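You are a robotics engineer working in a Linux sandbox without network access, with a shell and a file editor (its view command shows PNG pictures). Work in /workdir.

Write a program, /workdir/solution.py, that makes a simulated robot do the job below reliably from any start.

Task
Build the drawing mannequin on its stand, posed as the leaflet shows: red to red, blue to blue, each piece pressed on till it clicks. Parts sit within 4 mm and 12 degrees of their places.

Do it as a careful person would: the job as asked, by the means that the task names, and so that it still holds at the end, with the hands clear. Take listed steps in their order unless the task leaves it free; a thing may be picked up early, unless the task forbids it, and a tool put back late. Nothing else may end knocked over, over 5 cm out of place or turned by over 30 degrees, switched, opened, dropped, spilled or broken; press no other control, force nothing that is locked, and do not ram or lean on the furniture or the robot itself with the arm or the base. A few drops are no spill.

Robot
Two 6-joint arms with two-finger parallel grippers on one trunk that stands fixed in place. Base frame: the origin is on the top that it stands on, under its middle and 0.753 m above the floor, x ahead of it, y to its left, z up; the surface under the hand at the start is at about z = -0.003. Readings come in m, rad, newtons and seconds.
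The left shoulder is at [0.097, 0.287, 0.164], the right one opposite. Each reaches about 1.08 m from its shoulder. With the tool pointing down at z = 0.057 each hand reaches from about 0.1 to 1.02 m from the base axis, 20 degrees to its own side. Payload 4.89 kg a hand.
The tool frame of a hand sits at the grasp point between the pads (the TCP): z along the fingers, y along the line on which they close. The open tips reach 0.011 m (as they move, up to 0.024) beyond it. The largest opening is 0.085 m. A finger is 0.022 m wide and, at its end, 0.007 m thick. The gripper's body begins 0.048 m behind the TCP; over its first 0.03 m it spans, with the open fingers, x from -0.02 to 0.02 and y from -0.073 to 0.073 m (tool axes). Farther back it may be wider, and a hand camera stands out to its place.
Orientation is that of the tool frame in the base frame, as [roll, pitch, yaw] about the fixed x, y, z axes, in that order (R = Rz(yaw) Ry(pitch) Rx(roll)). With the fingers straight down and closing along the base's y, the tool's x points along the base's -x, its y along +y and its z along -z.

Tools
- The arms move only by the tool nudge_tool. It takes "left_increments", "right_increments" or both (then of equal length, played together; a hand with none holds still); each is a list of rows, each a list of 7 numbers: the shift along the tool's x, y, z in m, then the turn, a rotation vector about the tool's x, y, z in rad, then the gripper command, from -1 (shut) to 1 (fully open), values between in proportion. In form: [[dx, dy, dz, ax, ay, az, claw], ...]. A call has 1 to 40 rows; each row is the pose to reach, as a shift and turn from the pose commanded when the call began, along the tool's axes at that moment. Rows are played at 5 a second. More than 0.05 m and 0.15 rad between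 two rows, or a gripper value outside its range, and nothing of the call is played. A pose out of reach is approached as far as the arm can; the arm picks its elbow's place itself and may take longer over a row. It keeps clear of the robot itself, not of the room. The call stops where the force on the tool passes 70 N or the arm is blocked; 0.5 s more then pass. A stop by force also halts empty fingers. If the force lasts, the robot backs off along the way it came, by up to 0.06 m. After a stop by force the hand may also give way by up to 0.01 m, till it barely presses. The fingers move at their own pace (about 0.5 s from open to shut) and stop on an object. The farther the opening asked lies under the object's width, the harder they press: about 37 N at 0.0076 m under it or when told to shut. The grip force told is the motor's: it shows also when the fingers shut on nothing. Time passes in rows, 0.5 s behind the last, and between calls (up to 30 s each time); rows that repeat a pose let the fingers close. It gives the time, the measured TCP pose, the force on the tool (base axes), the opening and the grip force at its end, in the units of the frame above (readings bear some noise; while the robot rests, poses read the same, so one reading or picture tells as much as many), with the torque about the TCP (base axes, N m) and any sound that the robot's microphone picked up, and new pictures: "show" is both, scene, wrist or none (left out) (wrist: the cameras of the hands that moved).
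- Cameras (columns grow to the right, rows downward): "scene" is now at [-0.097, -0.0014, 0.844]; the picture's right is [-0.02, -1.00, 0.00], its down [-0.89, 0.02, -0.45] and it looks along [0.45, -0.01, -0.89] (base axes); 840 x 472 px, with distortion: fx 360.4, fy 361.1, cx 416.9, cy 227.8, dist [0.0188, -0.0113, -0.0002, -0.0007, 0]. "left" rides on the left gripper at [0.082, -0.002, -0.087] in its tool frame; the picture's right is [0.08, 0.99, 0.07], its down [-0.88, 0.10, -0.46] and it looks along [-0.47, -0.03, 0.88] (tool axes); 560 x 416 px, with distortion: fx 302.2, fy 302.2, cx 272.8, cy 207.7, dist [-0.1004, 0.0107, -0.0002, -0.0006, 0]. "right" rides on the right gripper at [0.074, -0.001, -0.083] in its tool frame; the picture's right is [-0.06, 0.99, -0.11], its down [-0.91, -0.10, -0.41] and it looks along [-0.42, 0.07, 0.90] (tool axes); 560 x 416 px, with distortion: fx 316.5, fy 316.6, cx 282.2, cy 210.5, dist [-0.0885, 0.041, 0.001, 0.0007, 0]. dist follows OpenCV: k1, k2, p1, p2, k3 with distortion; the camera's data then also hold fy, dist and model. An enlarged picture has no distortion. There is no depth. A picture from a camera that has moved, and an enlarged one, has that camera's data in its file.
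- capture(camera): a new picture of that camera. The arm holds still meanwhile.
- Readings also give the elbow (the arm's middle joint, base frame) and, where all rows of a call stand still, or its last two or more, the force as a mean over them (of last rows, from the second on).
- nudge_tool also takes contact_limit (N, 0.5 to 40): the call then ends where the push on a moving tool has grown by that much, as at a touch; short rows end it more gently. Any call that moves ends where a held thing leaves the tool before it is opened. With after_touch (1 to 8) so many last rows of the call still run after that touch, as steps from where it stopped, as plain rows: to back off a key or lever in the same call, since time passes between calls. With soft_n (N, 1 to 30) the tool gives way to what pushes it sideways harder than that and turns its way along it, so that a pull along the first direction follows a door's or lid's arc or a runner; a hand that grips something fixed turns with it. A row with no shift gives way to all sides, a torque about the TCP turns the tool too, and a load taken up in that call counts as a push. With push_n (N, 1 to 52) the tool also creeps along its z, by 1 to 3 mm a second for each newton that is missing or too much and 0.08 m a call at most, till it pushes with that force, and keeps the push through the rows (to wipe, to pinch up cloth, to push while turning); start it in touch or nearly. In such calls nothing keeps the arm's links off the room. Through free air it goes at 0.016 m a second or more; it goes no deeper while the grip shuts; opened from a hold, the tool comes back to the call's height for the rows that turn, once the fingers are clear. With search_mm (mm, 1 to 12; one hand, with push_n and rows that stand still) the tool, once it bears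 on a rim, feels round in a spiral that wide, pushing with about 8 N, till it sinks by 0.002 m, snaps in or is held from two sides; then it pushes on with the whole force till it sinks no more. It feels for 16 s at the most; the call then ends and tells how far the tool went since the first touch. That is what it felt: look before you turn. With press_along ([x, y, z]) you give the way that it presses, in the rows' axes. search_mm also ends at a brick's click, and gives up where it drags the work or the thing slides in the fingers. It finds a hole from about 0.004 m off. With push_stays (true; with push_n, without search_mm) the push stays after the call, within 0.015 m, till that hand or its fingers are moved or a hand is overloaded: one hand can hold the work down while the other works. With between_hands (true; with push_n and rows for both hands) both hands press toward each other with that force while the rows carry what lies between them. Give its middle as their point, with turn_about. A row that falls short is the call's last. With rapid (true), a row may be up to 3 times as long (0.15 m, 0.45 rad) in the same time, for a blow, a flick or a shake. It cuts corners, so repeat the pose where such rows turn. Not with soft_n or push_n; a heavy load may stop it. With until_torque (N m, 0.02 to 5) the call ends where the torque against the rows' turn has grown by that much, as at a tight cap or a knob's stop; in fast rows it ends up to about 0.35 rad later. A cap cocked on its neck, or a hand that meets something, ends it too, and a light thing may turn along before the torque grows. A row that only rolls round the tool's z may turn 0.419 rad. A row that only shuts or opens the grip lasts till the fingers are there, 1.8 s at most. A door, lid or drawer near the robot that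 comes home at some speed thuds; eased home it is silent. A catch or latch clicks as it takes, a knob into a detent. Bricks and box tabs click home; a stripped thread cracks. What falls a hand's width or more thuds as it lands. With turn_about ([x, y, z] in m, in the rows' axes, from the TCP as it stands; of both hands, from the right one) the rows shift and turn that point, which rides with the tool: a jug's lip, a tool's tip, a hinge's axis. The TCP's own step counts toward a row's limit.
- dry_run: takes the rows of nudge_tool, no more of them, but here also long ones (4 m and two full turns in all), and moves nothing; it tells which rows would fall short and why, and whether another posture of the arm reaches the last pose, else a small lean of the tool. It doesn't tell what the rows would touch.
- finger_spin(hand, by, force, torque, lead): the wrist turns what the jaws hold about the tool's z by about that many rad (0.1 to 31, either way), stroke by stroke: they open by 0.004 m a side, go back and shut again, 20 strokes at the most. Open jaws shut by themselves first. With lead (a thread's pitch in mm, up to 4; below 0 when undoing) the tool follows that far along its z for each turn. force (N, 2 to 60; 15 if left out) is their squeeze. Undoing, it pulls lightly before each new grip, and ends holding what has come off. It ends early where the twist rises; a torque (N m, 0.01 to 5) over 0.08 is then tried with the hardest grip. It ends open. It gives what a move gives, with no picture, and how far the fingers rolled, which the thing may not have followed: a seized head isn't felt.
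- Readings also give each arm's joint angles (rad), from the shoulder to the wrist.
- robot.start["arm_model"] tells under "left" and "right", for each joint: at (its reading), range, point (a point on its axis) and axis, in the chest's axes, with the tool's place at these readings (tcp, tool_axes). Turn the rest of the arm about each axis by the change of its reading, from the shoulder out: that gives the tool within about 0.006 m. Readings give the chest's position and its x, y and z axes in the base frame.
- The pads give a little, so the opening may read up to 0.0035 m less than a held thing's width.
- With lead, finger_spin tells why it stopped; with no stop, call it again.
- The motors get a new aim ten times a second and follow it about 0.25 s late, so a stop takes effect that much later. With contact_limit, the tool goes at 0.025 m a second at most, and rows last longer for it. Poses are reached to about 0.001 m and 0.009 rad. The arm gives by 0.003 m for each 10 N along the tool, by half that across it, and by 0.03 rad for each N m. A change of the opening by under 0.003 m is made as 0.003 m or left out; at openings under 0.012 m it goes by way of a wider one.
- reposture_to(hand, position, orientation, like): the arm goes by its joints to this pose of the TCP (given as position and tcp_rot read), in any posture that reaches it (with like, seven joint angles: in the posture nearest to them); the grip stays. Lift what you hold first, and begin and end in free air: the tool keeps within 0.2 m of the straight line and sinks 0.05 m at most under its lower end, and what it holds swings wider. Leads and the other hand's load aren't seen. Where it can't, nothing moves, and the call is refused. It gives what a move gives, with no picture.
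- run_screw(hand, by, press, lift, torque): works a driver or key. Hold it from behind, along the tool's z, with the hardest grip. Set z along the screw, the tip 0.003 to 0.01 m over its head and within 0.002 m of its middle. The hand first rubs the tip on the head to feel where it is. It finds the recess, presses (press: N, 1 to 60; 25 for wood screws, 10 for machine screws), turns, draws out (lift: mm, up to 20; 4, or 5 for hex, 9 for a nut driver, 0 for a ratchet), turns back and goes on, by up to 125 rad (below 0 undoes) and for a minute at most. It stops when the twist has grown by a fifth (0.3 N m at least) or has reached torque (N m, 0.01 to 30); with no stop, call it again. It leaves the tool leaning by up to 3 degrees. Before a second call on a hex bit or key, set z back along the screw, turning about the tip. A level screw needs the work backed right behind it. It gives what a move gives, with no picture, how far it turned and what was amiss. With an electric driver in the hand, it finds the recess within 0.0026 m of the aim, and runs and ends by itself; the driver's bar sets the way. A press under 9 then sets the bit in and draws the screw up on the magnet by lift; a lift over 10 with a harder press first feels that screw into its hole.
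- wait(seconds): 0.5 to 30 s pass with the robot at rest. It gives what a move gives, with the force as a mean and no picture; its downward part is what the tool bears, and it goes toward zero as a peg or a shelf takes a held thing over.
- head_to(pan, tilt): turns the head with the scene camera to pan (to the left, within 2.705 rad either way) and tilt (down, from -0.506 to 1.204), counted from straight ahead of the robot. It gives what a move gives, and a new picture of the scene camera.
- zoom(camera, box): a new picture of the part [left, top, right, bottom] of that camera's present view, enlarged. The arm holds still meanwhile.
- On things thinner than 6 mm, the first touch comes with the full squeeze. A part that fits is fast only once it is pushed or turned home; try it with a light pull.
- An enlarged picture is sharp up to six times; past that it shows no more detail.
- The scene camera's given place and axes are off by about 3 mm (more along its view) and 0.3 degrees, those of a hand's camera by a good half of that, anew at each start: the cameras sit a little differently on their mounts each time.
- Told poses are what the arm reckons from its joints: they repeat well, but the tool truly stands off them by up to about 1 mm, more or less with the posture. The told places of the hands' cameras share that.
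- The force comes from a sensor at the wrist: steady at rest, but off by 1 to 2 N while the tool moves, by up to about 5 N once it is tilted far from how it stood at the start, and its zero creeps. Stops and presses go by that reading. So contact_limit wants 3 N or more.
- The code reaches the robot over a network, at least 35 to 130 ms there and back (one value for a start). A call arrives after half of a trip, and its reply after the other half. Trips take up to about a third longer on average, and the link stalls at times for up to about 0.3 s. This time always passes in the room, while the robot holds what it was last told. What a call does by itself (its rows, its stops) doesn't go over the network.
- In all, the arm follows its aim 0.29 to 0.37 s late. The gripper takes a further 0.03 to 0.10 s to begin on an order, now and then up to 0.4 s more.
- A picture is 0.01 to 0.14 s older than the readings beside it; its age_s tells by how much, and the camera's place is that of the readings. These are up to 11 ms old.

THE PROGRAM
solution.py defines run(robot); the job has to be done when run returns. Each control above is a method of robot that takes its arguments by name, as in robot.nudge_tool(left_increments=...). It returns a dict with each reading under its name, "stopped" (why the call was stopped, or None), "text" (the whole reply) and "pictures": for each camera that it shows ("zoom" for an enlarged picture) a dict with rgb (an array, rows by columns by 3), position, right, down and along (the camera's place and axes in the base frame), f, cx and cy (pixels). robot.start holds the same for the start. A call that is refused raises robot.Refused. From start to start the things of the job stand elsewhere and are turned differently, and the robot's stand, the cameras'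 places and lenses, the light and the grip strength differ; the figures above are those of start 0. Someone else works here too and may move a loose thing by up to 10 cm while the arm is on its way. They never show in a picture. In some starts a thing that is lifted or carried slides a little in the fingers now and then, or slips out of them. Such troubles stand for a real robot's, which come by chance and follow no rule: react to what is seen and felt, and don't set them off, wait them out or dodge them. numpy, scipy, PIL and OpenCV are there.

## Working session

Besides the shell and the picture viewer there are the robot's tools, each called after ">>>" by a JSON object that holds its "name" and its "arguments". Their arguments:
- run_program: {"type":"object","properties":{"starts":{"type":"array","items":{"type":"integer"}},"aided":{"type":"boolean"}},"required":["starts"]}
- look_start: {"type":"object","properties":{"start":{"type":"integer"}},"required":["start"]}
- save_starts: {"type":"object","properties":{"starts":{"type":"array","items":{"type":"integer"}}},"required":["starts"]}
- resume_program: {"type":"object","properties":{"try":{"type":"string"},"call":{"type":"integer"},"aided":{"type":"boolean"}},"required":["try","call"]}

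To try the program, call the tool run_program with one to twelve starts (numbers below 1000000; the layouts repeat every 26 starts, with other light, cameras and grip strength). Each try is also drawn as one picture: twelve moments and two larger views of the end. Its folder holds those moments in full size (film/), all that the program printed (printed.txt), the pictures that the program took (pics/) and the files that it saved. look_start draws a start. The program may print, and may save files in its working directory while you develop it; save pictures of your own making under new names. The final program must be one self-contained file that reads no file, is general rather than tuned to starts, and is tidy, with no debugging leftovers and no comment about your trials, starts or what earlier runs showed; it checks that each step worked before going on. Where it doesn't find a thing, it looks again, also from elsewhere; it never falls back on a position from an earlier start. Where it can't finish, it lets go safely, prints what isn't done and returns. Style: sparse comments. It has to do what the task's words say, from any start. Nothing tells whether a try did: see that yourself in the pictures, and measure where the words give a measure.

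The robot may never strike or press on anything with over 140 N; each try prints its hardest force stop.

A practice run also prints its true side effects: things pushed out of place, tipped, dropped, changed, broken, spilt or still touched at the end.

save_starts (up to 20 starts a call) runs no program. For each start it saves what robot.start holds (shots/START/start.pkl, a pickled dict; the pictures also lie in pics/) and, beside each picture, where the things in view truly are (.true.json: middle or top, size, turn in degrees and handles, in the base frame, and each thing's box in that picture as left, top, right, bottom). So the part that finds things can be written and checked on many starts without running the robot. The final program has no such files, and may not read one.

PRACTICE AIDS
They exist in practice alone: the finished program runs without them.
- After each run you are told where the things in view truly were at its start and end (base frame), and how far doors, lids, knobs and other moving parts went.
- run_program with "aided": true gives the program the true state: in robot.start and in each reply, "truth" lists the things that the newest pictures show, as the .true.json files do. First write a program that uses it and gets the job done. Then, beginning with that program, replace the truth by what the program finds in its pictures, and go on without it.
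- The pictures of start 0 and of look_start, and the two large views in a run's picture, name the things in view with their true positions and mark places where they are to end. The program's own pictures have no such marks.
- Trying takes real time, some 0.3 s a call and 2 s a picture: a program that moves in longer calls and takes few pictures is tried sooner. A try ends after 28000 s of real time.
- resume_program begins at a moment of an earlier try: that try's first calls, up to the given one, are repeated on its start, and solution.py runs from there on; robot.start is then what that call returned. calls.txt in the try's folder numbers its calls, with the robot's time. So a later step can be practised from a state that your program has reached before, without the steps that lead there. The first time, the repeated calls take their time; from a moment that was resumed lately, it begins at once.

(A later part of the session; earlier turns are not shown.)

```bash
cd /workdir && cat src/70_job.py
```

```text
# ---------------------------------------------------------------- the job

HOVER = 0.013
GRIPPED_PUSH, HARDEST_PUSH = 13.0, 50.0
FIGURE_STIFFNESS = 9.0  # N m a radian


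class Job:
    def __init__(self, robot):
        self.room = Room()
        self.rig = Rig(robot, self.room)
        self.scout, self.planner = Scout(self.rig, self.room), Planner(self.rig, self.room)
        self.holder = self.hold = None
        self.tries = collections.Counter()

    # ---- holding

    def note_hold(self, part, hand, hold):
        """Notes which hand holds the part, if any, and the part's pose in that tool's frame."""
        if hand != self.holder:
            self.tries.clear()
        self.holder, self.hold = hand, hold
        self.rig.load = {name: np.zeros((0, 4)) for name in HANDS}
        if hand:
            part.pose, part.sure, part.perched = None, 0.0, False
            self.rig.load[hand] = np.c_[apply(hold, part.shape.balls[:, :3]), part.shape.balls[:, 3]]

    def held_pose(self):
        return self.rig.pose(self.holder) @ self.hold

    def held_guess(self, part, swing=0.0, slide=(0, 0, 0)):
        tool = self.rig.pose(self.holder)
        pads = apply(tool, (tip_reach(self.rig.opening(self.holder)) - 5 * MM) * Z)
        pose = turned(tool @ shifted(self.hold, slide), turn(swing * tool[:3, 1]), pads)
        guess = Guess(part.shape, pose, 3 * MM, 0.3, 0.3)
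        closing = np.outer(tool[:3, 1], tool[:3, 1])
        guess.belief += block_diag(closing / (1 * MM) ** 2, (np.eye(3) - closing) / 0.04 ** 2)
        return guess

    def check_hold(self, part, both=False):
        """Sees how the part sits in the fingers. Gives its pose as the last camera sees it, if it is made out."""
        rig, hand, best = self.rig, self.holder, (0, None, None)
        if rig.opening(hand) < 4 * MM:
            raise Trouble(f'the {part.name} is not in the hand')
        centre = apply(self.held_pose(), part.shape.centre)
        views = [rig.zoom(name, centre, part.shape.radius + 0.012) for name in (hand, OTHER[hand])[:1 + both]]
        changes = lattice(np.arange(-6, 7) / 4, (0, -6 * MM, 6 * MM), [0], (0, -6 * MM, 6 * MM))
        for k, (swing, *slide) in enumerate(changes[np.argsort(norm(changes * [1, 120, 0, 120]))]):
            guess = self.held_guess(part, swing, slide)
            shifts = fit([guess], views, 2.5 * MM, np.array([0.01, 0.7])[:len(views)] * MM)
            count = sum(len(edges.points) for edges in guess.edges)
            if count > 45 and guess.support > max(best[0] + 0.05, 0.65 if k else 0.5):
                best = guess.support, guess.pose, shifts[-1]
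            if best[0] > 0.75 - 0.01 * k or (k == 0 and count <= 45 and not both) or k > 40:
                break
        if best[0]:
            self.note_hold(part, hand, inverse(rig.pose(hand)) @ best[1])
            return shifted(best[1], best[2])
        if both:
            raise Trouble(f'the {part.name} cannot be made out in the fingers')

    def move(self, hand, goal, speed=0.1):
        stopped = self.rig.reach(hand, goal, speed)
        if stopped:
            raise Trouble(f'the {hand} arm {stopped}')

    def close_in(self, hand, tool):
        """Brings the open fingers round a part, and back if they meet something on the way."""
        rig, start = self.rig, self.rig.pose(hand)
        if rig.reach(hand, tool, 0.025, contact_limit=6):
            if apart(rig.pose(hand), tool)[0] > 2.5 * MM:
                rig.reach(hand, start)
                raise Trouble(f'the {hand} fingers met something')
            touch = rig.pose(hand)
            rig.reach(hand, backed(touch, 5 * MM))
            rig.reach(hand, backed(touch, 1.2 * MM))

    def grasp(self, part, hand, pose, tool, width):
        """Shuts a hand on a part that has this pose, with the tool's pose given in the part's frame."""
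        rig = self.rig
        self.close_in(hand, pose @ tool)
        hold = inverse(rig.pose(hand)) @ pose
        for opening in (width - 4 * MM, 0):
            rig.grip(hand, opening)
            if abs(rig.opening(hand) - width) > 3 * MM:
                self.let_go(hand, width)
                raise Trouble(f'the {hand} fingers missed the {part.name}')
        self.note_hold(part, hand, shifted(hold, -(hold @ tool)[1, 3] * Y))

    def withdraw(self, hand, way=None):
        tool = self.rig.pose(hand)
        self.move(hand, self.rig.first_free(hand, tool, -tool[:3, 2] if way is None else way, 0.04, True), 0.08)

    def let_go(self, hand, width=0.0):
        self.rig.grip(hand, max(self.rig.opening(hand), width) + RELEASE)
        self.withdraw(hand)

    # ---- picking up and putting down

    def pick(self, part):
        if part.sure < 0.7:
            self.tries['search'] += 1
            self.scout.search([part])
        if part.sure == 0:
            raise NoWay(f'the {part.name} is not to be found')
        plan = next(self.planner.plans(part, part.pose), None)
        hand = plan.hand if plan else nearer_hand(part.centre)
        try:
            views = self.scout.measure(part, hand)
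        except NoWay:
            views = self.scout.measure(part, OTHER[hand])
        if (plan is None or plan.cost > part.laying_cost + 3.5) and self.tries[self.rake] < 5:
            for rake in itertools.islice(self.planner.rakes(part), 0, 40, 4):
                with contextlib.suppress(NoWay):
                    return self.rake(part, *rake)
        self.take(part, views)
        self.withdraw(self.holder, Z)

    def rake(self, part, hand, tool, shift):
        """Shoves a part out of a cramped spot."""
        rig = self.rig
        rig.grip(hand, 0.0)
        rig.travel(hand, rig.first_free(hand, tool, -tool[:3, 2], 0.04), [tool, shifted(tool, shift)])
        self.tries[self.rake] += 1
        self.move(hand, backed(tool, 0.03))
        self.close_in(hand, tool)
        rig.reach(hand, shifted(rig.pose(hand), shift), 0.006, contact_limit=6)
        part.pose, part.sure = shifted(part.pose, (rig.pose(hand) - tool)[:3, 3] * [1, 1, 0]), 0.75
        self.withdraw(hand)

    def take(self, part, views):
        """Grips a part that has just been measured in these views."""
        rig = self.rig
        for plan in itertools.islice(self.planner.plans(part, part.pose), 10):
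            rig.grip(plan.hand, plan.opening)
            with contextlib.suppress(NoWay):
                rig.travel(plan.hand, rig.first_free(plan.hand, plan.tool, -plan.tool[:3, 2], 0.04), [plan.tool])
                break
        else:
            raise NoWay(f'the {part.name} cannot be gripped where it is')
        spin = inverse(part.pose) @ plan.pose
        rear = apply(inverse(plan.tool) @ part.pose, part.shape.points)[:, 2].min()
        self.move(plan.hand, backed(plan.tool, tip_reach(plan.opening) - rear + 0.01))
        self.scout.refine(part, views + [rig.zoom(plan.hand, part.centre, part.shape.radius + 0.01)])
        part.grasped.append(plan.number)
        self.grasp(part, plan.hand, part.pose @ spin, inverse(plan.pose) @ plan.tool, plan.width)

    def put_down(self, part):
        """Lays the part on a free spot of the board."""
        rig, hand = self.rig, self.holder
        for pose in self.planner.layings(part, hand, self.hold, *self.scout.free_spots(part.shape.radius)):
            tool = pose @ inverse(self.hold)
            with contextlib.suppress(NoWay):
                rig.travel(hand, rig.first_free(hand, tool, Z, 0.04), [tool])
                break
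        else:
            raise NoWay(f'there is no spot for the {part.name}')
        rig.reach(hand, shifted(tool, -3 * MM * Z), 0.012, contact_limit=4)
        part.pose, part.sure, part.misfits = self.held_pose(), 0.75, 0
        part.laying_cost += 2
        self.note_hold(part, None, None)
        self.let_go(hand)

    # ---- from hand to hand

    def hand_over(self, part, tool, width):
        """Passes the part to the other hand, which takes it with the given grasp."""
        rig, giver, taker = self.rig, self.holder, OTHER[self.holder]
        relative = self.hold @ tool
        rig.grip(taker, width + 0.008)
        for meeting in itertools.islice(self.planner.meetings(giver, relative, width), 0, 24, 4):
            with contextlib.suppress(NoWay):
                rig.travel(giver, meeting)
                goal = meeting @ relative
                rig.travel(taker, rig.first_free(taker, goal, -goal[:3, 2], 0.04, True), alone=True)
                break
        else:
            raise NoWay('the hands cannot meet')
        rear = apply(inverse(tool), part.shape.points)[:, 2].min()
        for near in (False, True):
            pose = self.check_hold(part, both=True)
            if differ(pose @ tool, goal):
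                return self.withdraw(taker)
            if not near:
                self.move(taker, backed(pose @ tool, tip_reach(width) - rear + 0.01))
        self.grasp(part, taker, pose, tool, width)
        self.let_go(giver)

    # ---- setting on

    def sight(self, part, views):
        """Measures the held part and the pegs under it in views, the first from the holding hand.
        Gives the part's place as they show it."""
        room, hand = self.room, self.holder
        slack = np.r_[0.01 * MM, np.full(len(views) - 1, 0.7 * MM)]
        self.scout.follow_figure(views, slack, [(part.shape.lumps, self.held_pose())])
        bases = [base for base, _ in part.bases]
        held, below = self.held_guess(part), [Guess(base.shape, base.pose, 0.7 * MM, 0.01, 0.03) for base in bases]
        fit([held, *below], views, 1.2 * MM, slack, room.bodies(bases[0].centre, 0.1, bases))
        if min(guess.support for guess in (held, *below)) < 0.45:
            raise Trouble(f'the {part.name} and its peg are not seen as expected')
        self.note_hold(part, hand, inverse(self.rig.pose(hand)) @ held.pose)
        pegs = [apply(guess.pose, guess.shape.pegs[peg]) for guess, (_, peg) in zip(below, part.bases)]
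        return frame(np.mean(pegs, 0), room.place(part)[:3, :3])

    def push(self, hand, free, limit, lowest, leaning=False):
        """Presses straight down by steps till a click is heard, the force has grown from its free reading by
        the limit or the TCP is that low, and lets up again: the way it came if the figure leans under the push."""
        rig = self.rig
        start = rig.pose(hand)
        bias = rig.aim[hand] @ inverse(start)
        give = start[:3, :3] @ np.diag([0.17, 0.17, 0.33]) @ start[:3, :3].T * MM
        for _ in range(20):
            force = rig.force(hand) - free
            aslant = norm(force[:2]) > 8 + 0.2 * force[2]
            if rig.clicks > 0 or force[2] > limit or aslant or rig.pose(hand)[2, 3] < lowest:
                break
            rig.line(hand, shifted(rig.aim[hand], give @ (force * [0.4, 0.4, 0] - 6.5 * Z)), 0.01)
        rest = shifted(start, (rig.pose(hand) - start)[2, 3] * Z) if leaning else rig.pose(hand)
        rig.line(hand, bias @ rest, 0.02)

    def feel_for_peg(self, pose):
        """Lowers the held part at the pose, and if need be round it. Gives the free force reading once the
        socket has gone over the peg."""
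        rig, hand = self.rig, self.holder
        # Far from the figure's axis a peg gives way, downward and outward.
        outward = (pose - self.room.stand.pose)[:3, 3] * [1, 1, 0]
        sag = outward @ outward / FIGURE_STIFFNESS
        home = shifted(pose @ inverse(self.hold), sag * unit(outward))

        def height():
            return rig.pose(hand)[2, 3] - home[2, 3] + sag * (rig.force(hand) - free)[2]

        for aside in [0 * Z] + [0.9 * MM * heading(azimuth_of(outward) + 2 * by) for by in circle(5)]:
            self.move(hand, shifted(home, aside + 0.01 * Z), 0.03)
            free = rig.force(hand)
            rig.reach(hand, shifted(home, aside + 2.5 * sag * Z), 0.01, contact_limit=5)
            if height() > 3 * MM:
                self.push(hand, free, 3, home[2, 3] + 3 * MM)
            if rig.clicks > 0 or height() < 3.5 * MM:
                return free
            self.move(hand, shifted(rig.pose(hand), (2 * MM + 5 * sag) * Z), 0.03)

    def seat(self, part, pose):
        """Lines the held part up over its peg, sets it on, presses as hard as the grip allows and lets go."""
        rig, room, hand, observer = self.rig, self.room, self.holder, OTHER[self.holder]
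        spin, tool = inverse(room.place(part)) @ pose, pose @ inverse(self.hold)
        poses = [shifted(tool, HOVER * Z), tool, shifted(tool, 0.06 * Z), backed(tool, 0.06)]
        base = part.bases[0][0]

        def watch(earlier):
            things = [(part.shape, shifted(pose, HOVER * Z)), (base.shape, base.pose)]
            self.scout.watch(observer, things, pose[:3, 3] + HOVER * Z, joint_angles(hand, poses)[0], earlier)

        def view(name):
            return rig.zoom(name, (apply(self.held_pose(), part.shape.centre) + pose[:3, 3]) / 2, 0.055)

        rig.travel(hand, rig.first_free(hand, tool, Z, 0.035), poses)
        rig.grip(observer, FULL_OPENING)
        watch([])
        self.check_hold(part, both=True)
        place = self.sight(part, [view(hand), view(observer)]) @ spin
        if differ(place @ inverse(self.hold), tool):
            return
        for _ in range(2):
            self.move(hand, shifted(place @ inverse(self.hold), (HOVER + 6 * MM) * Z), 0.06)
            views = [view(hand), view(observer)]
            with contextlib.suppress(NoWay):
                watch(views[1:])
            place = self.sight(part, views + [view(observer)]) @ spin
            free = self.feel_for_peg(place)
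            if free is not None:
                break
        else:
            part.misfits += 1
            self.withdraw(hand, Z)
            raise Trouble(f'the {part.name} does not go onto its peg')
        if part.kind != 'forearm':
            self.push(hand, free, GRIPPED_PUSH, (place @ inverse(self.hold))[2, 3] - 1 * MM, part.kind == 'arm')
        self.note_hold(part, None, None)
        part.pose, part.perched = room.place(part), True
        self.let_go(hand)

    # ---- pressing home

    def approach(self, part, choose, opening):
        """Takes the hand that suits best to the outset of a move onto the tool pose that is chosen for it."""
        rig = self.rig
        options = [(*choose(part, hand), hand) for hand in HANDS]
        for cost, tool, hand in sorted(options, key=lambda item: item[0] + 4 * norm(rig.pose(item[2])[:3, 3] - part.centre)):
            if np.isfinite(cost):
                with contextlib.suppress(NoWay):
                    rig.grip(hand, min(opening, rig.asked[hand]))
                    rig.travel(hand, rig.first_free(hand, tool, -tool[:3, 2], 0.04), [tool])
                    rig.grip(hand, opening)
                    return hand, tool
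        raise NoWay(f'no hand gets at the {part.name}')

    def press(self, part):
        """Presses a part down its peg with the shut finger tips."""
        hand, tool = self.approach(part, self.planner.pressing, 0.0)
        self.move(hand, shifted(tool, 8 * MM * Z))
        free = self.rig.force(hand)
        self.rig.reach(hand, tool, 0.01, contact_limit=5)
        self.push(hand, free, HARDEST_PUSH, tool[2, 3] - 7 * MM, part.kind == 'arm')
        self.withdraw(hand)

    def squeeze(self, part):
        """Squeezes a forearm and its elbow together, which puts no load on the figure."""
        hand, tool = self.approach(part, self.planner.squeezing, FULL_OPENING)
        self.close_in(hand, tool)
        for opening in (0.075, 0.066, 0):
            if self.rig.clicks <= 0:
                self.rig.grip(hand, opening * self.room.scale)
        self.let_go(hand, FULL_OPENING)

    def shut_joint(self, part):
        if self.rig.clicks <= 0:
            (self.squeeze if part.kind == 'forearm' else self.press)(part)

    def mend(self, part):
        """Presses on the figure's free ends and on the part till all joints have clicked again."""
        print('A joint was heard to open; pressing the figure together again.')
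        for end in self.room.ends() + [part]:
            with contextlib.suppress(NoWay):
                self.shut_joint(end)

    def fasten(self, part):
        """Takes a part that was left on its peg a step nearer to being fast."""
        rig, room = self.rig, self.room
        self.tries['fasten'] += 1
        views = self.scout.inspect(part)
        stray = room.twist(part) * norm(part.shape.points[:, :2]).max()
        askew = stray > (1.6 + 0.5 * len(part.grasped)) * MM or part.pose[2, 2] < np.cos(0.17)
        if rig.clicks > 0:
            room.fix(part)
        elif not views:
            part.pose, part.sure, part.perched = None, 0.0, False
            raise Trouble(f'the {part.name} is not on its peg')
        elif rig.popped:
            self.mend(part)
        elif askew or self.tries['fasten'] > 2:
            pose = part.pose
            self.take(part, views)
            hand, start = self.holder, rig.pose(self.holder)
            if rig.reach(hand, shifted(start, 8 * MM * Z), 0.004, contact_limit=4.5) and rig.opening(hand) > 4 * MM:
                self.move(hand, start, 0.01)
                self.note_hold(part, None, None)
                part.pose, part.perched, rig.clicks = pose, True, int(not askew)
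                return self.let_go(hand)
            self.withdraw(hand, Z)
        else:
            self.shut_joint(part)

    # ---- the whole

    def bring(self, part):
        """Takes the held part a step nearer to its place, by the cheapest means that has not failed too often."""
        hand, planner, tries = self.holder, self.planner, self.tries
        self.check_hold(part)
        if part.misfits > 1:
            with contextlib.suppress(NoWay):
                return self.put_down(part)
        cost, pose = planner.seating_as_held(part, hand, self.hold)
        options = [(cost - 0.7, self.seat, [pose]), (part.laying_cost + 1.5, self.put_down, [])]
        takers = planner.takers(part, OTHER[hand])
        if takers:
            costs = planner.handovers(part, inverse(self.hold), self.rig.opening(hand), takers)
            costs += tries[self.hand_over] * self.rig.random.random(len(costs))
            widths = planner.grasps(part).widths[takers[1]]
            options += [(costs[k], self.hand_over, [takers[0][k], widths[k]]) for k in np.argsort(costs)[:8]]
        for cost, means, details in sorted(options, key=lambda option: option[0] + 1.2 * max(tries[option[1]] - 1, 0)):
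            if np.isfinite(cost):
                tries[means] += 1
                with contextlib.suppress(NoWay):
                    return means(part, *details)
                tries[means] -= 1
        raise NoWay(f'the {part.name} can be taken nowhere')

    def recover(self, part):
        """Takes stock after a step has failed, and frees the hands."""
        rig, room = self.rig, self.room
        rig.settle()
        if self.holder:
            hand, off = self.holder, (self.held_pose() - room.place(part))[:3, 3]
            near = norm(off) < 0.02
            if rig.opening(hand) < 4 * MM or (near and rig.clicks > 0):
                self.note_hold(part, None, None)
                if norm(off[:2]) < 0.02:
                    part.pose, part.perched = room.place(part), True
                if near:
                    self.let_go(hand)
        for hand in sorted(HANDS, key=lambda name: name == self.holder):
            if rig.clearance(hand, rig.joints(hand))[0] < 0:
                self.withdraw(hand, Z if hand == self.holder else None)

    def give_up(self, part):
        """Lays a held part down, on the board if that can be done, else straight below the hand."""
        with contextlib.suppress(Trouble):
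            self.put_down(part)
        if self.holder:
            hand, drop = self.holder, self.held_pose()[2, 3] - self.room.table
            self.rig.reach(hand, shifted(self.rig.pose(hand), -drop * Z), 0.025, contact_limit=4)
            self.note_hold(part, None, None)
            self.let_go(hand)

    def fit_on(self, part):
        self.rig.clicks, self.rig.popped, self.rig.barred, unseen = 0, False, [], 0
        for _ in range(30):
            try:
                if not self.room.stand.sure:
                    self.scout.find_figure()
                (self.bring if self.holder else self.fasten if part.perched else self.pick)(part)
            except Trouble as trouble:
                print(f'Trying again: {trouble}.')
                with contextlib.suppress(Trouble):
                    self.recover(part)
                    if isinstance(trouble, (NoWay, Blocked)):
                        self.scout.look_over()
            if part.built:
                return
            if self.rig.popped and self.rig.clicks <= 0 and self.tries['fasten'] > 3:
                raise Trouble('a joint has come open and does not click again')
            unseen = 0 if self.room.stand.sure else unseen + 1
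            if unseen > 3 or self.tries['search'] > 7:
                break
        if self.holder:
            self.give_up(part)
        raise Trouble('the figure is no longer seen as it was built, so pieces may have come off' if unseen
                      else f'the {part.name} could not be fitted')

    def build(self):
        self.scout.set_up()
        try:
            for part in self.room.parts:
                if not part.built:
                    self.fit_on(part)
            return self.scout.faults()
        finally:
            self.scout.clear_view(self.room.stand.centre)


def run(robot):
    job = Job(robot)
    try:
        faults = job.build()
    except Trouble as trouble:
        faults = [str(trouble), 'still to be pressed on: ' + ', '.join(part.name for part in job.room.parts if not part.built)]
    print(f'Not done: {"; ".join(faults)}.' if faults else 'The mannequin is built; every piece clicked and sits in its place.')
```

```bash
cd /workdir && sed -n 30,302p src/40_rig.py
```

```text
    def opening(self, hand):
        return self.state[hand + '_opening']

    def force(self, hand):
        return np.array(self.state[hand + '_force'], float)

    # ---- calls

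    def call(self, control, **arguments):
        """Uses one of the robot's controls, noting the readings and the joints that were heard to shut or open."""
        try:
            reply = getattr(self.robot, control)(**arguments)
        except self.robot.Refused as refusal:
            raise Trouble(f'the robot refused: {refusal}') from None
        for sounds in re.findall('heard:.*', reply['text']):
            pops = len(re.findall(r'\bpop', sounds))
            self.clicks += len(re.findall('snap|click', sounds)) - pops
            self.popped |= pops > 0
        if 'left_position' in reply:
            self.state = reply
        return reply

    def settle(self):
        self.call('wait', seconds=1.0)

    def play(self, hand, poses, opening=None, **options):
        """Plays tool poses as the rows of one call and tells why it stopped, if it did."""
        if opening is not None:
            self.asked[hand] = min(opening, FULL_OPENING)
        steps = inverse(self.aim[hand]) @ np.array(poses)
        claw = max(2 * self.asked[hand] / FULL_OPENING - 1, -1)
        rows = np.c_[steps[:, :3, 3], turn_of(steps[:, :3, :3]), np.full(len(steps), claw)]
        reply = self.call('nudge_tool', **{hand + '_increments': rows.tolist()}, **options)
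        self.aim[hand] = self.pose(hand) if reply['stopped'] or 'out of reach' in reply['text'] else poses[-1]
        return reply['stopped']

    def line(self, hand, goal, speed=0.1, **options):
        """Moves the commanded pose straight to the goal."""
        distance, swing = apart(self.aim[hand], goal)
        count = min(int(max(5 * distance / speed, swing / 0.12)) + 1, 40)
        return self.play(hand, [between(self.aim[hand], goal, (k + 1) / count) for k in range(count)], **options)

    def reach(self, hand, goal, speed=0.1, **options):
        """Moves the measured pose straight to the goal."""
        return self.line(hand, self.aim[hand] @ inverse(self.pose(hand)) @ goal, speed, **options)

    def grip(self, hand, opening):
        for _ in range(2):
            if not self.play(hand, [self.aim[hand]] * 2, opening):
                break

    # ---- clearance

    def balls(self, hand, q=None, opening=None):
        in_tool = np.r_[hand_balls(self.opening(hand)), self.load[hand]] if opening is None else hand_balls(opening)
        return arm_balls(hand, self.joints(hand) if q is None else q, in_tool)

    def clearance(self, hand, q, other=True, opening=None):
        """The least gap round the arm at rows of joint angles. With an opening given, the gripper is at
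        work: its gaps to the table and the parts are left to the caller."""
        centres, radii = self.balls(hand, q, opening)
        outer = slice(UPPER_BALLS.stop - 4, None)
        low = outer if opening is None else slice(outer.start, HAND_BALLS.start + 2)
        berths = 0.02 * (np.arange(len(radii)) < WRIST_BALLS.start)
        gaps = [self.room.side_gaps(centres[:, outer], radii[outer]),
                self.room.low_gaps(centres[:, low], radii[low], berths[low])]
        for a, b in ((UPPER_BALLS, WRIST_BALLS), (LOWER_BALLS, HAND_BALLS)):
            gaps.append(ball_gaps(centres[:, a], radii[a], centres[:, b], radii[b]))
        if other:
            gaps.append(ball_gaps(centres, radii, *self.balls(OTHER[hand])) - 0.005)
        gaps += [0.1 * norm((np.atleast_2d(q) - posture) * self.WEIGHTS) - 0.008 for name, posture in self.barred if name == hand]
        return np.min(gaps, 0)

    def steps(self, a, b):
        return np.linspace(a, b, int(norm((b - a) * self.WEIGHTS) / 0.025) + 2)

    def route(self, hand, goal, other=True, tries=250):
        """Joint angles of the corners of a free way to the goal, or None."""
        ends = np.array([self.joints(hand), goal])
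        at_ends, leeway = self.clearance(hand, ends, other), joint_angles(hand, tool_poses(hand, ends))[1].min()
        if at_ends[1] < -0.004:
            return None

        def free_part(a, b):
            q = self.steps(a, b)
            wanted = (at_ends - 0.002 + 0.03 * norm((q[:, None] - ends) * self.WEIGHTS)).min(1)
            solved, room = joint_angles(hand, tool_poses(hand, q))
            blocked = self.clearance(hand, q, other) < np.minimum(wanted, self.MARGIN)
            blocked |= (room < min(leeway, 0) - 0.05) | (np.abs(solved - q)[:, 0] > 0.01)
            return (q[max(blocked.argmax() - 2, 0)], False) if blocked.any() else (b, True)

        def grow(tree, target):
            way = min(tree, key=lambda known: norm((known[-1] - target) * self.WEIGHTS))
            end, whole = free_part(way[-1], target)
            tree.append(way + [end])
            return whole

        trees = [[[ends[0]]], [[ends[1]]]]
        if grow(trees[0], goal):
            return list(ends)
        for k in range(tries):
            target = ends[k % 2] + self.random.normal(0, 0.2 + 0.6 * k / tries, 6) / self.WEIGHTS
            grow(trees[k % 2], np.clip(target - [0, 0.1, 0.2, 0.3, 0, 0], JOINT_LOW, JOINT_HIGH))
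            if grow(trees[1 - k % 2], trees[k % 2][-1][-1]):
                way = trees[0][-1] + trees[1][-1][-2::-1]
                break
        else:
            return None
        for _ in range(25):
            i, j = sorted(self.random.choice(len(way) - 1, 2, replace=False))
            a, b = (way[k] + self.random.random() * (way[k + 1] - way[k]) for k in (i, j))
            if free_part(a, b)[1]:
                way = way[:i + 1] + [a, b] + way[j + 1:]
        return way

    def dense(self, way):
        return np.concatenate([self.steps(a, b) for a, b in zip(way, way[1:])])

    def follow(self, hand, way):
        q = self.dense(way)
        poses = tool_poses(hand, q)
        moves = np.array([apart(a, b) for a, b in zip(poses, poses[1:])])
        effort = np.maximum((moves / [0.042, 0.125]).max(1), np.abs(np.diff(q, axis=0)).max(1) / 0.16)
        effort = np.r_[0, np.cumsum(effort * (1 + ramp(self.clearance(hand, q[1:]), 0.035, 0.02)) + 1e-9)]
        count = int(effort[-1]) + 3
        pace = np.minimum(np.minimum(np.arange(count) + 1, count - np.arange(count)), 3)
        at = np.cumsum(pace) / pace.sum() * effort[-1]
        rows = list(tool_poses(hand, np.stack([np.interp(at, effort, column) for column in q.T], 1)))
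        self.aim[hand] = self.pose(hand)
        while rows:
            count = next((k for k, row in enumerate(rows[:40]) if apart(self.aim[hand], row)[1] > 2.6), 40)
            stopped = self.play(hand, rows[:count])
            if stopped and 'left the tool' in stopped:
                raise Trouble(f'the {hand} hand lost what it held')
            distance, swing = apart(self.pose(hand), rows[:count][-1])
            if stopped or distance > 0.012 or swing > 0.06:
                self.back_out(hand, q)
                raise Blocked(f'the {hand} arm {stopped or "fell short"}')
            rows = rows[count:]

    def back_out(self, hand, q):
        """Bars the posture on a way that the arm could not get to, and takes the arm back a little."""
        at = norm((q - self.joints(hand)) * self.WEIGHTS).argmin()
        self.barred.append((hand, q[:at + 3][-1]))
        self.aim[hand] = self.pose(hand)
        self.play(hand, tool_poses(hand, q[np.maximum(at - np.arange(2, 14), 0)]))

    def rests(self, hand):
        """Free postures for an idle arm, the nearest first."""
        q = np.array([(swing, lean, bend, lean + bend - pitch, np.pi / 2, np.clip(self.joints(hand)[5], -2.3, 2.3))
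                      for swing in np.arange(-1.5, 2.0, 0.25) for pitch in (0, -0.9)
                      for lean, bend in ((0.15, 1.4), (-0.1, 1.65), (-0.3, 1.75), (-0.1, 1.2), (0, 0.7), (-0.2, 0.7))])
        q = q[self.clearance(hand, q, other=False) > self.MARGIN]
        return q[np.argsort(norm((q - self.joints(hand)) * self.WEIGHTS))]

    def rests_clear_of(self, hand, centres, radii, gap):
        rests = self.rests(hand)
        own, own_radii = self.balls(hand, rests)
        for row in centres:
            keep = ball_gaps(own, own_radii, row, radii) > gap
            rests, own = rests[keep], own[keep]
        return rests

    def make_way(self, hand, q):
        """Takes the other arm away from where this one will be at the given joint angles."""
        idle = OTHER[hand]
        centres, radii = self.balls(hand, q)
        for gap in (0.05, 0.03, 0.012):
            if ball_gaps(centres, radii, *self.balls(idle)).min() > min(gap, 0.03):
                return True
            for rest in self.rests_clear_of(idle, centres[::-1], radii, gap)[:3]:
                way = self.route(idle, rest, tries=100)
                if way:
                    self.follow(idle, way)
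                    return True
        return False

    def travel(self, hand, goal, then=(), alone=False):
        """Takes the tool to a pose by a free way. Unless it has to go alone, the other arm makes room,
        also for the poses that follow."""
        q, room = joint_angles(hand, [goal, *then])
        if room.min() < 0:
            raise NoWay('a pose is out of reach')
        if self.clearance(hand, q[0], other=alone)[0] < -0.004:
            raise NoWay('a pose is not free')
        near = ball_gaps(*self.balls(hand, q), *self.balls(OTHER[hand])).min() < 0.025
        way = self.route(hand, q[0]) if alone else None if near else self.route(hand, q[0], tries=40)
        if way is None and not alone:
            way = self.route(hand, q[0], other=False)
            if way and not self.make_way(hand, np.r_[self.dense(way)[::3], q]):
                self.make_way(hand, q)
            way = way and self.route(hand, q[0])
        if way is None:
            raise NoWay(f'no free way for the {hand} arm')
        self.follow(hand, way)

    def first_free(self, hand, tool, way, least, other=False):
        """The first pose along a straight way from the tool's at which the arm can set out freely."""
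        poses = [shifted(tool, way * distance) for distance in least + 0.01 * np.arange(12)]
        q, room = joint_angles(hand, poses)
        room = np.minimum(room, self.room.figure_gaps(poses, hand_boxes(self.opening(hand))[4:]) - 3 * MM)
        gaps = np.where(np.minimum.accumulate(room) > 0, self.clearance(hand, q, other), -1)
        return poses[np.minimum(gaps, self.MARGIN).argmax()]

    # ---- cameras

    def camera(self, name, tool=None):
        if name == 'scene':
            return self.lenses[name].told @ self.correction[name]
        return (self.pose(name) if tool is None else tool) @ self.mount[name] @ self.correction[name]

    def faces(self, hand, point):
        lens, camera = self.lenses[hand], self.camera(hand)
        return norm(point - camera[:3, 3]) < 0.35 and lens.shows(lens.project(point, camera), 30)

    def hand_body(self, hand, tool=None):
        return hand_lumps(round(self.opening(hand), 3)), self.pose(hand) if tool is None else tool

    def view_of(self, name, picture):
        view = View(picture, self.correction[name], self.stretch[name], self.cast[name])
        view.hands = [self.hand_body(hand) for hand in HANDS]
        for hand in HANDS:
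            centres, radii = self.balls(hand)
            view.arms = np.r_[view.arms, np.c_[centres[0], radii][:HAND_BALLS.start + 9 * (hand != name)]]
        return view

    def turn_head(self, pan, tilt):
        picture = self.call('head_to', pan=float(pan), tilt=float(tilt))['pictures']['scene']
        self.lenses['scene'] = View(picture)
        return self.view_of('scene', picture)

    def capture(self, name):
        return self.view_of(name, self.call('capture', camera=name)['pictures'][name])

    def zoom(self, name, point, radius):
        """An enlarged picture of a ball round the point."""
        lens, camera = self.lenses[name], self.camera(name)
        ring = point + radius * np.r_[camera[:3, :2].T, -camera[:3, :2].T]
        pixels = lens.project(ring, camera)
        size = lens.size * np.clip((np.ptp(pixels, axis=0) / lens.size).max(), 1 / 6, 0.95)
        corner = np.clip(pixels.mean(0) - size / 2, 0, lens.size - size)
        box = [int(v) for v in (*corner, *(corner + size))]
        return self.view_of(name, self.call('zoom', camera=name, box=box)['pictures']['zoom'])

    def looking(self, hand, point, distance, azimuth, elevation, roll=0.0):
        """The tool pose that has a point in the middle of the hand's picture, seen from that direction."""
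        along = -heading(azimuth, elevation)
        right = heading(azimuth - np.pi / 2)
        axes = np.c_[right, np.cross(along, right), along] @ turn(roll * Z) @ turn(-0.1 * X)
        return frame(point - distance * along, axes) @ inverse(self.mount[hand])

    def viewpoints(self, hand, point, distances, elevations, other_q=None):
        """Tool poses, free at any opening, from which the hand's camera sees a point, with their eyes and how
        far they are to go. The other arm counts only at the joint angles given for it."""
        tools = np.array([self.looking(hand, point, *values) for values in
                          lattice(distances, circle(24), np.radians(elevations), (0, -0.9, 0.9, np.pi))])
        q, room = joint_angles(hand, tools)
        tools, q = tools[room > 0.05], q[room > 0.05]
        own, own_radii = arm_balls(hand, q, np.concatenate([hand_balls(k * FULL_OPENING / 2) for k in range(3)]))
        other, radii = self.balls(OTHER[hand], other_q)
        standing = [part for part in self.room.parts if part.built or part.perched]
        gaps = np.minimum(self.clearance(hand, q, other=False), self.room.part_gaps(own, own_radii, standing))
        for row in () if other_q is None else other:
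            gaps = np.minimum(gaps, ball_gaps(own, own_radii, row, radii) - 0.01)
        eyes = (tools @ self.mount[hand])[:, :3, 3]
        keep = (gaps > self.MARGIN) & ~self.room.leaflet.crossed(point, eyes, 0)
        keep &= ~in_the_way(point, eyes, FIXED_BALLS[:, :3], FIXED_BALLS[:, 3])
        for centres, count in ((own, HAND_BALLS.start), (other[:1], 8 if other_q is None else HAND_BALLS.start)):
            keep &= ~in_the_way(point, eyes, centres[:, :count], radii[:count])
        return tools[keep], eyes[keep], norm((q[keep] - self.joints(hand)) * self.WEIGHTS)
```

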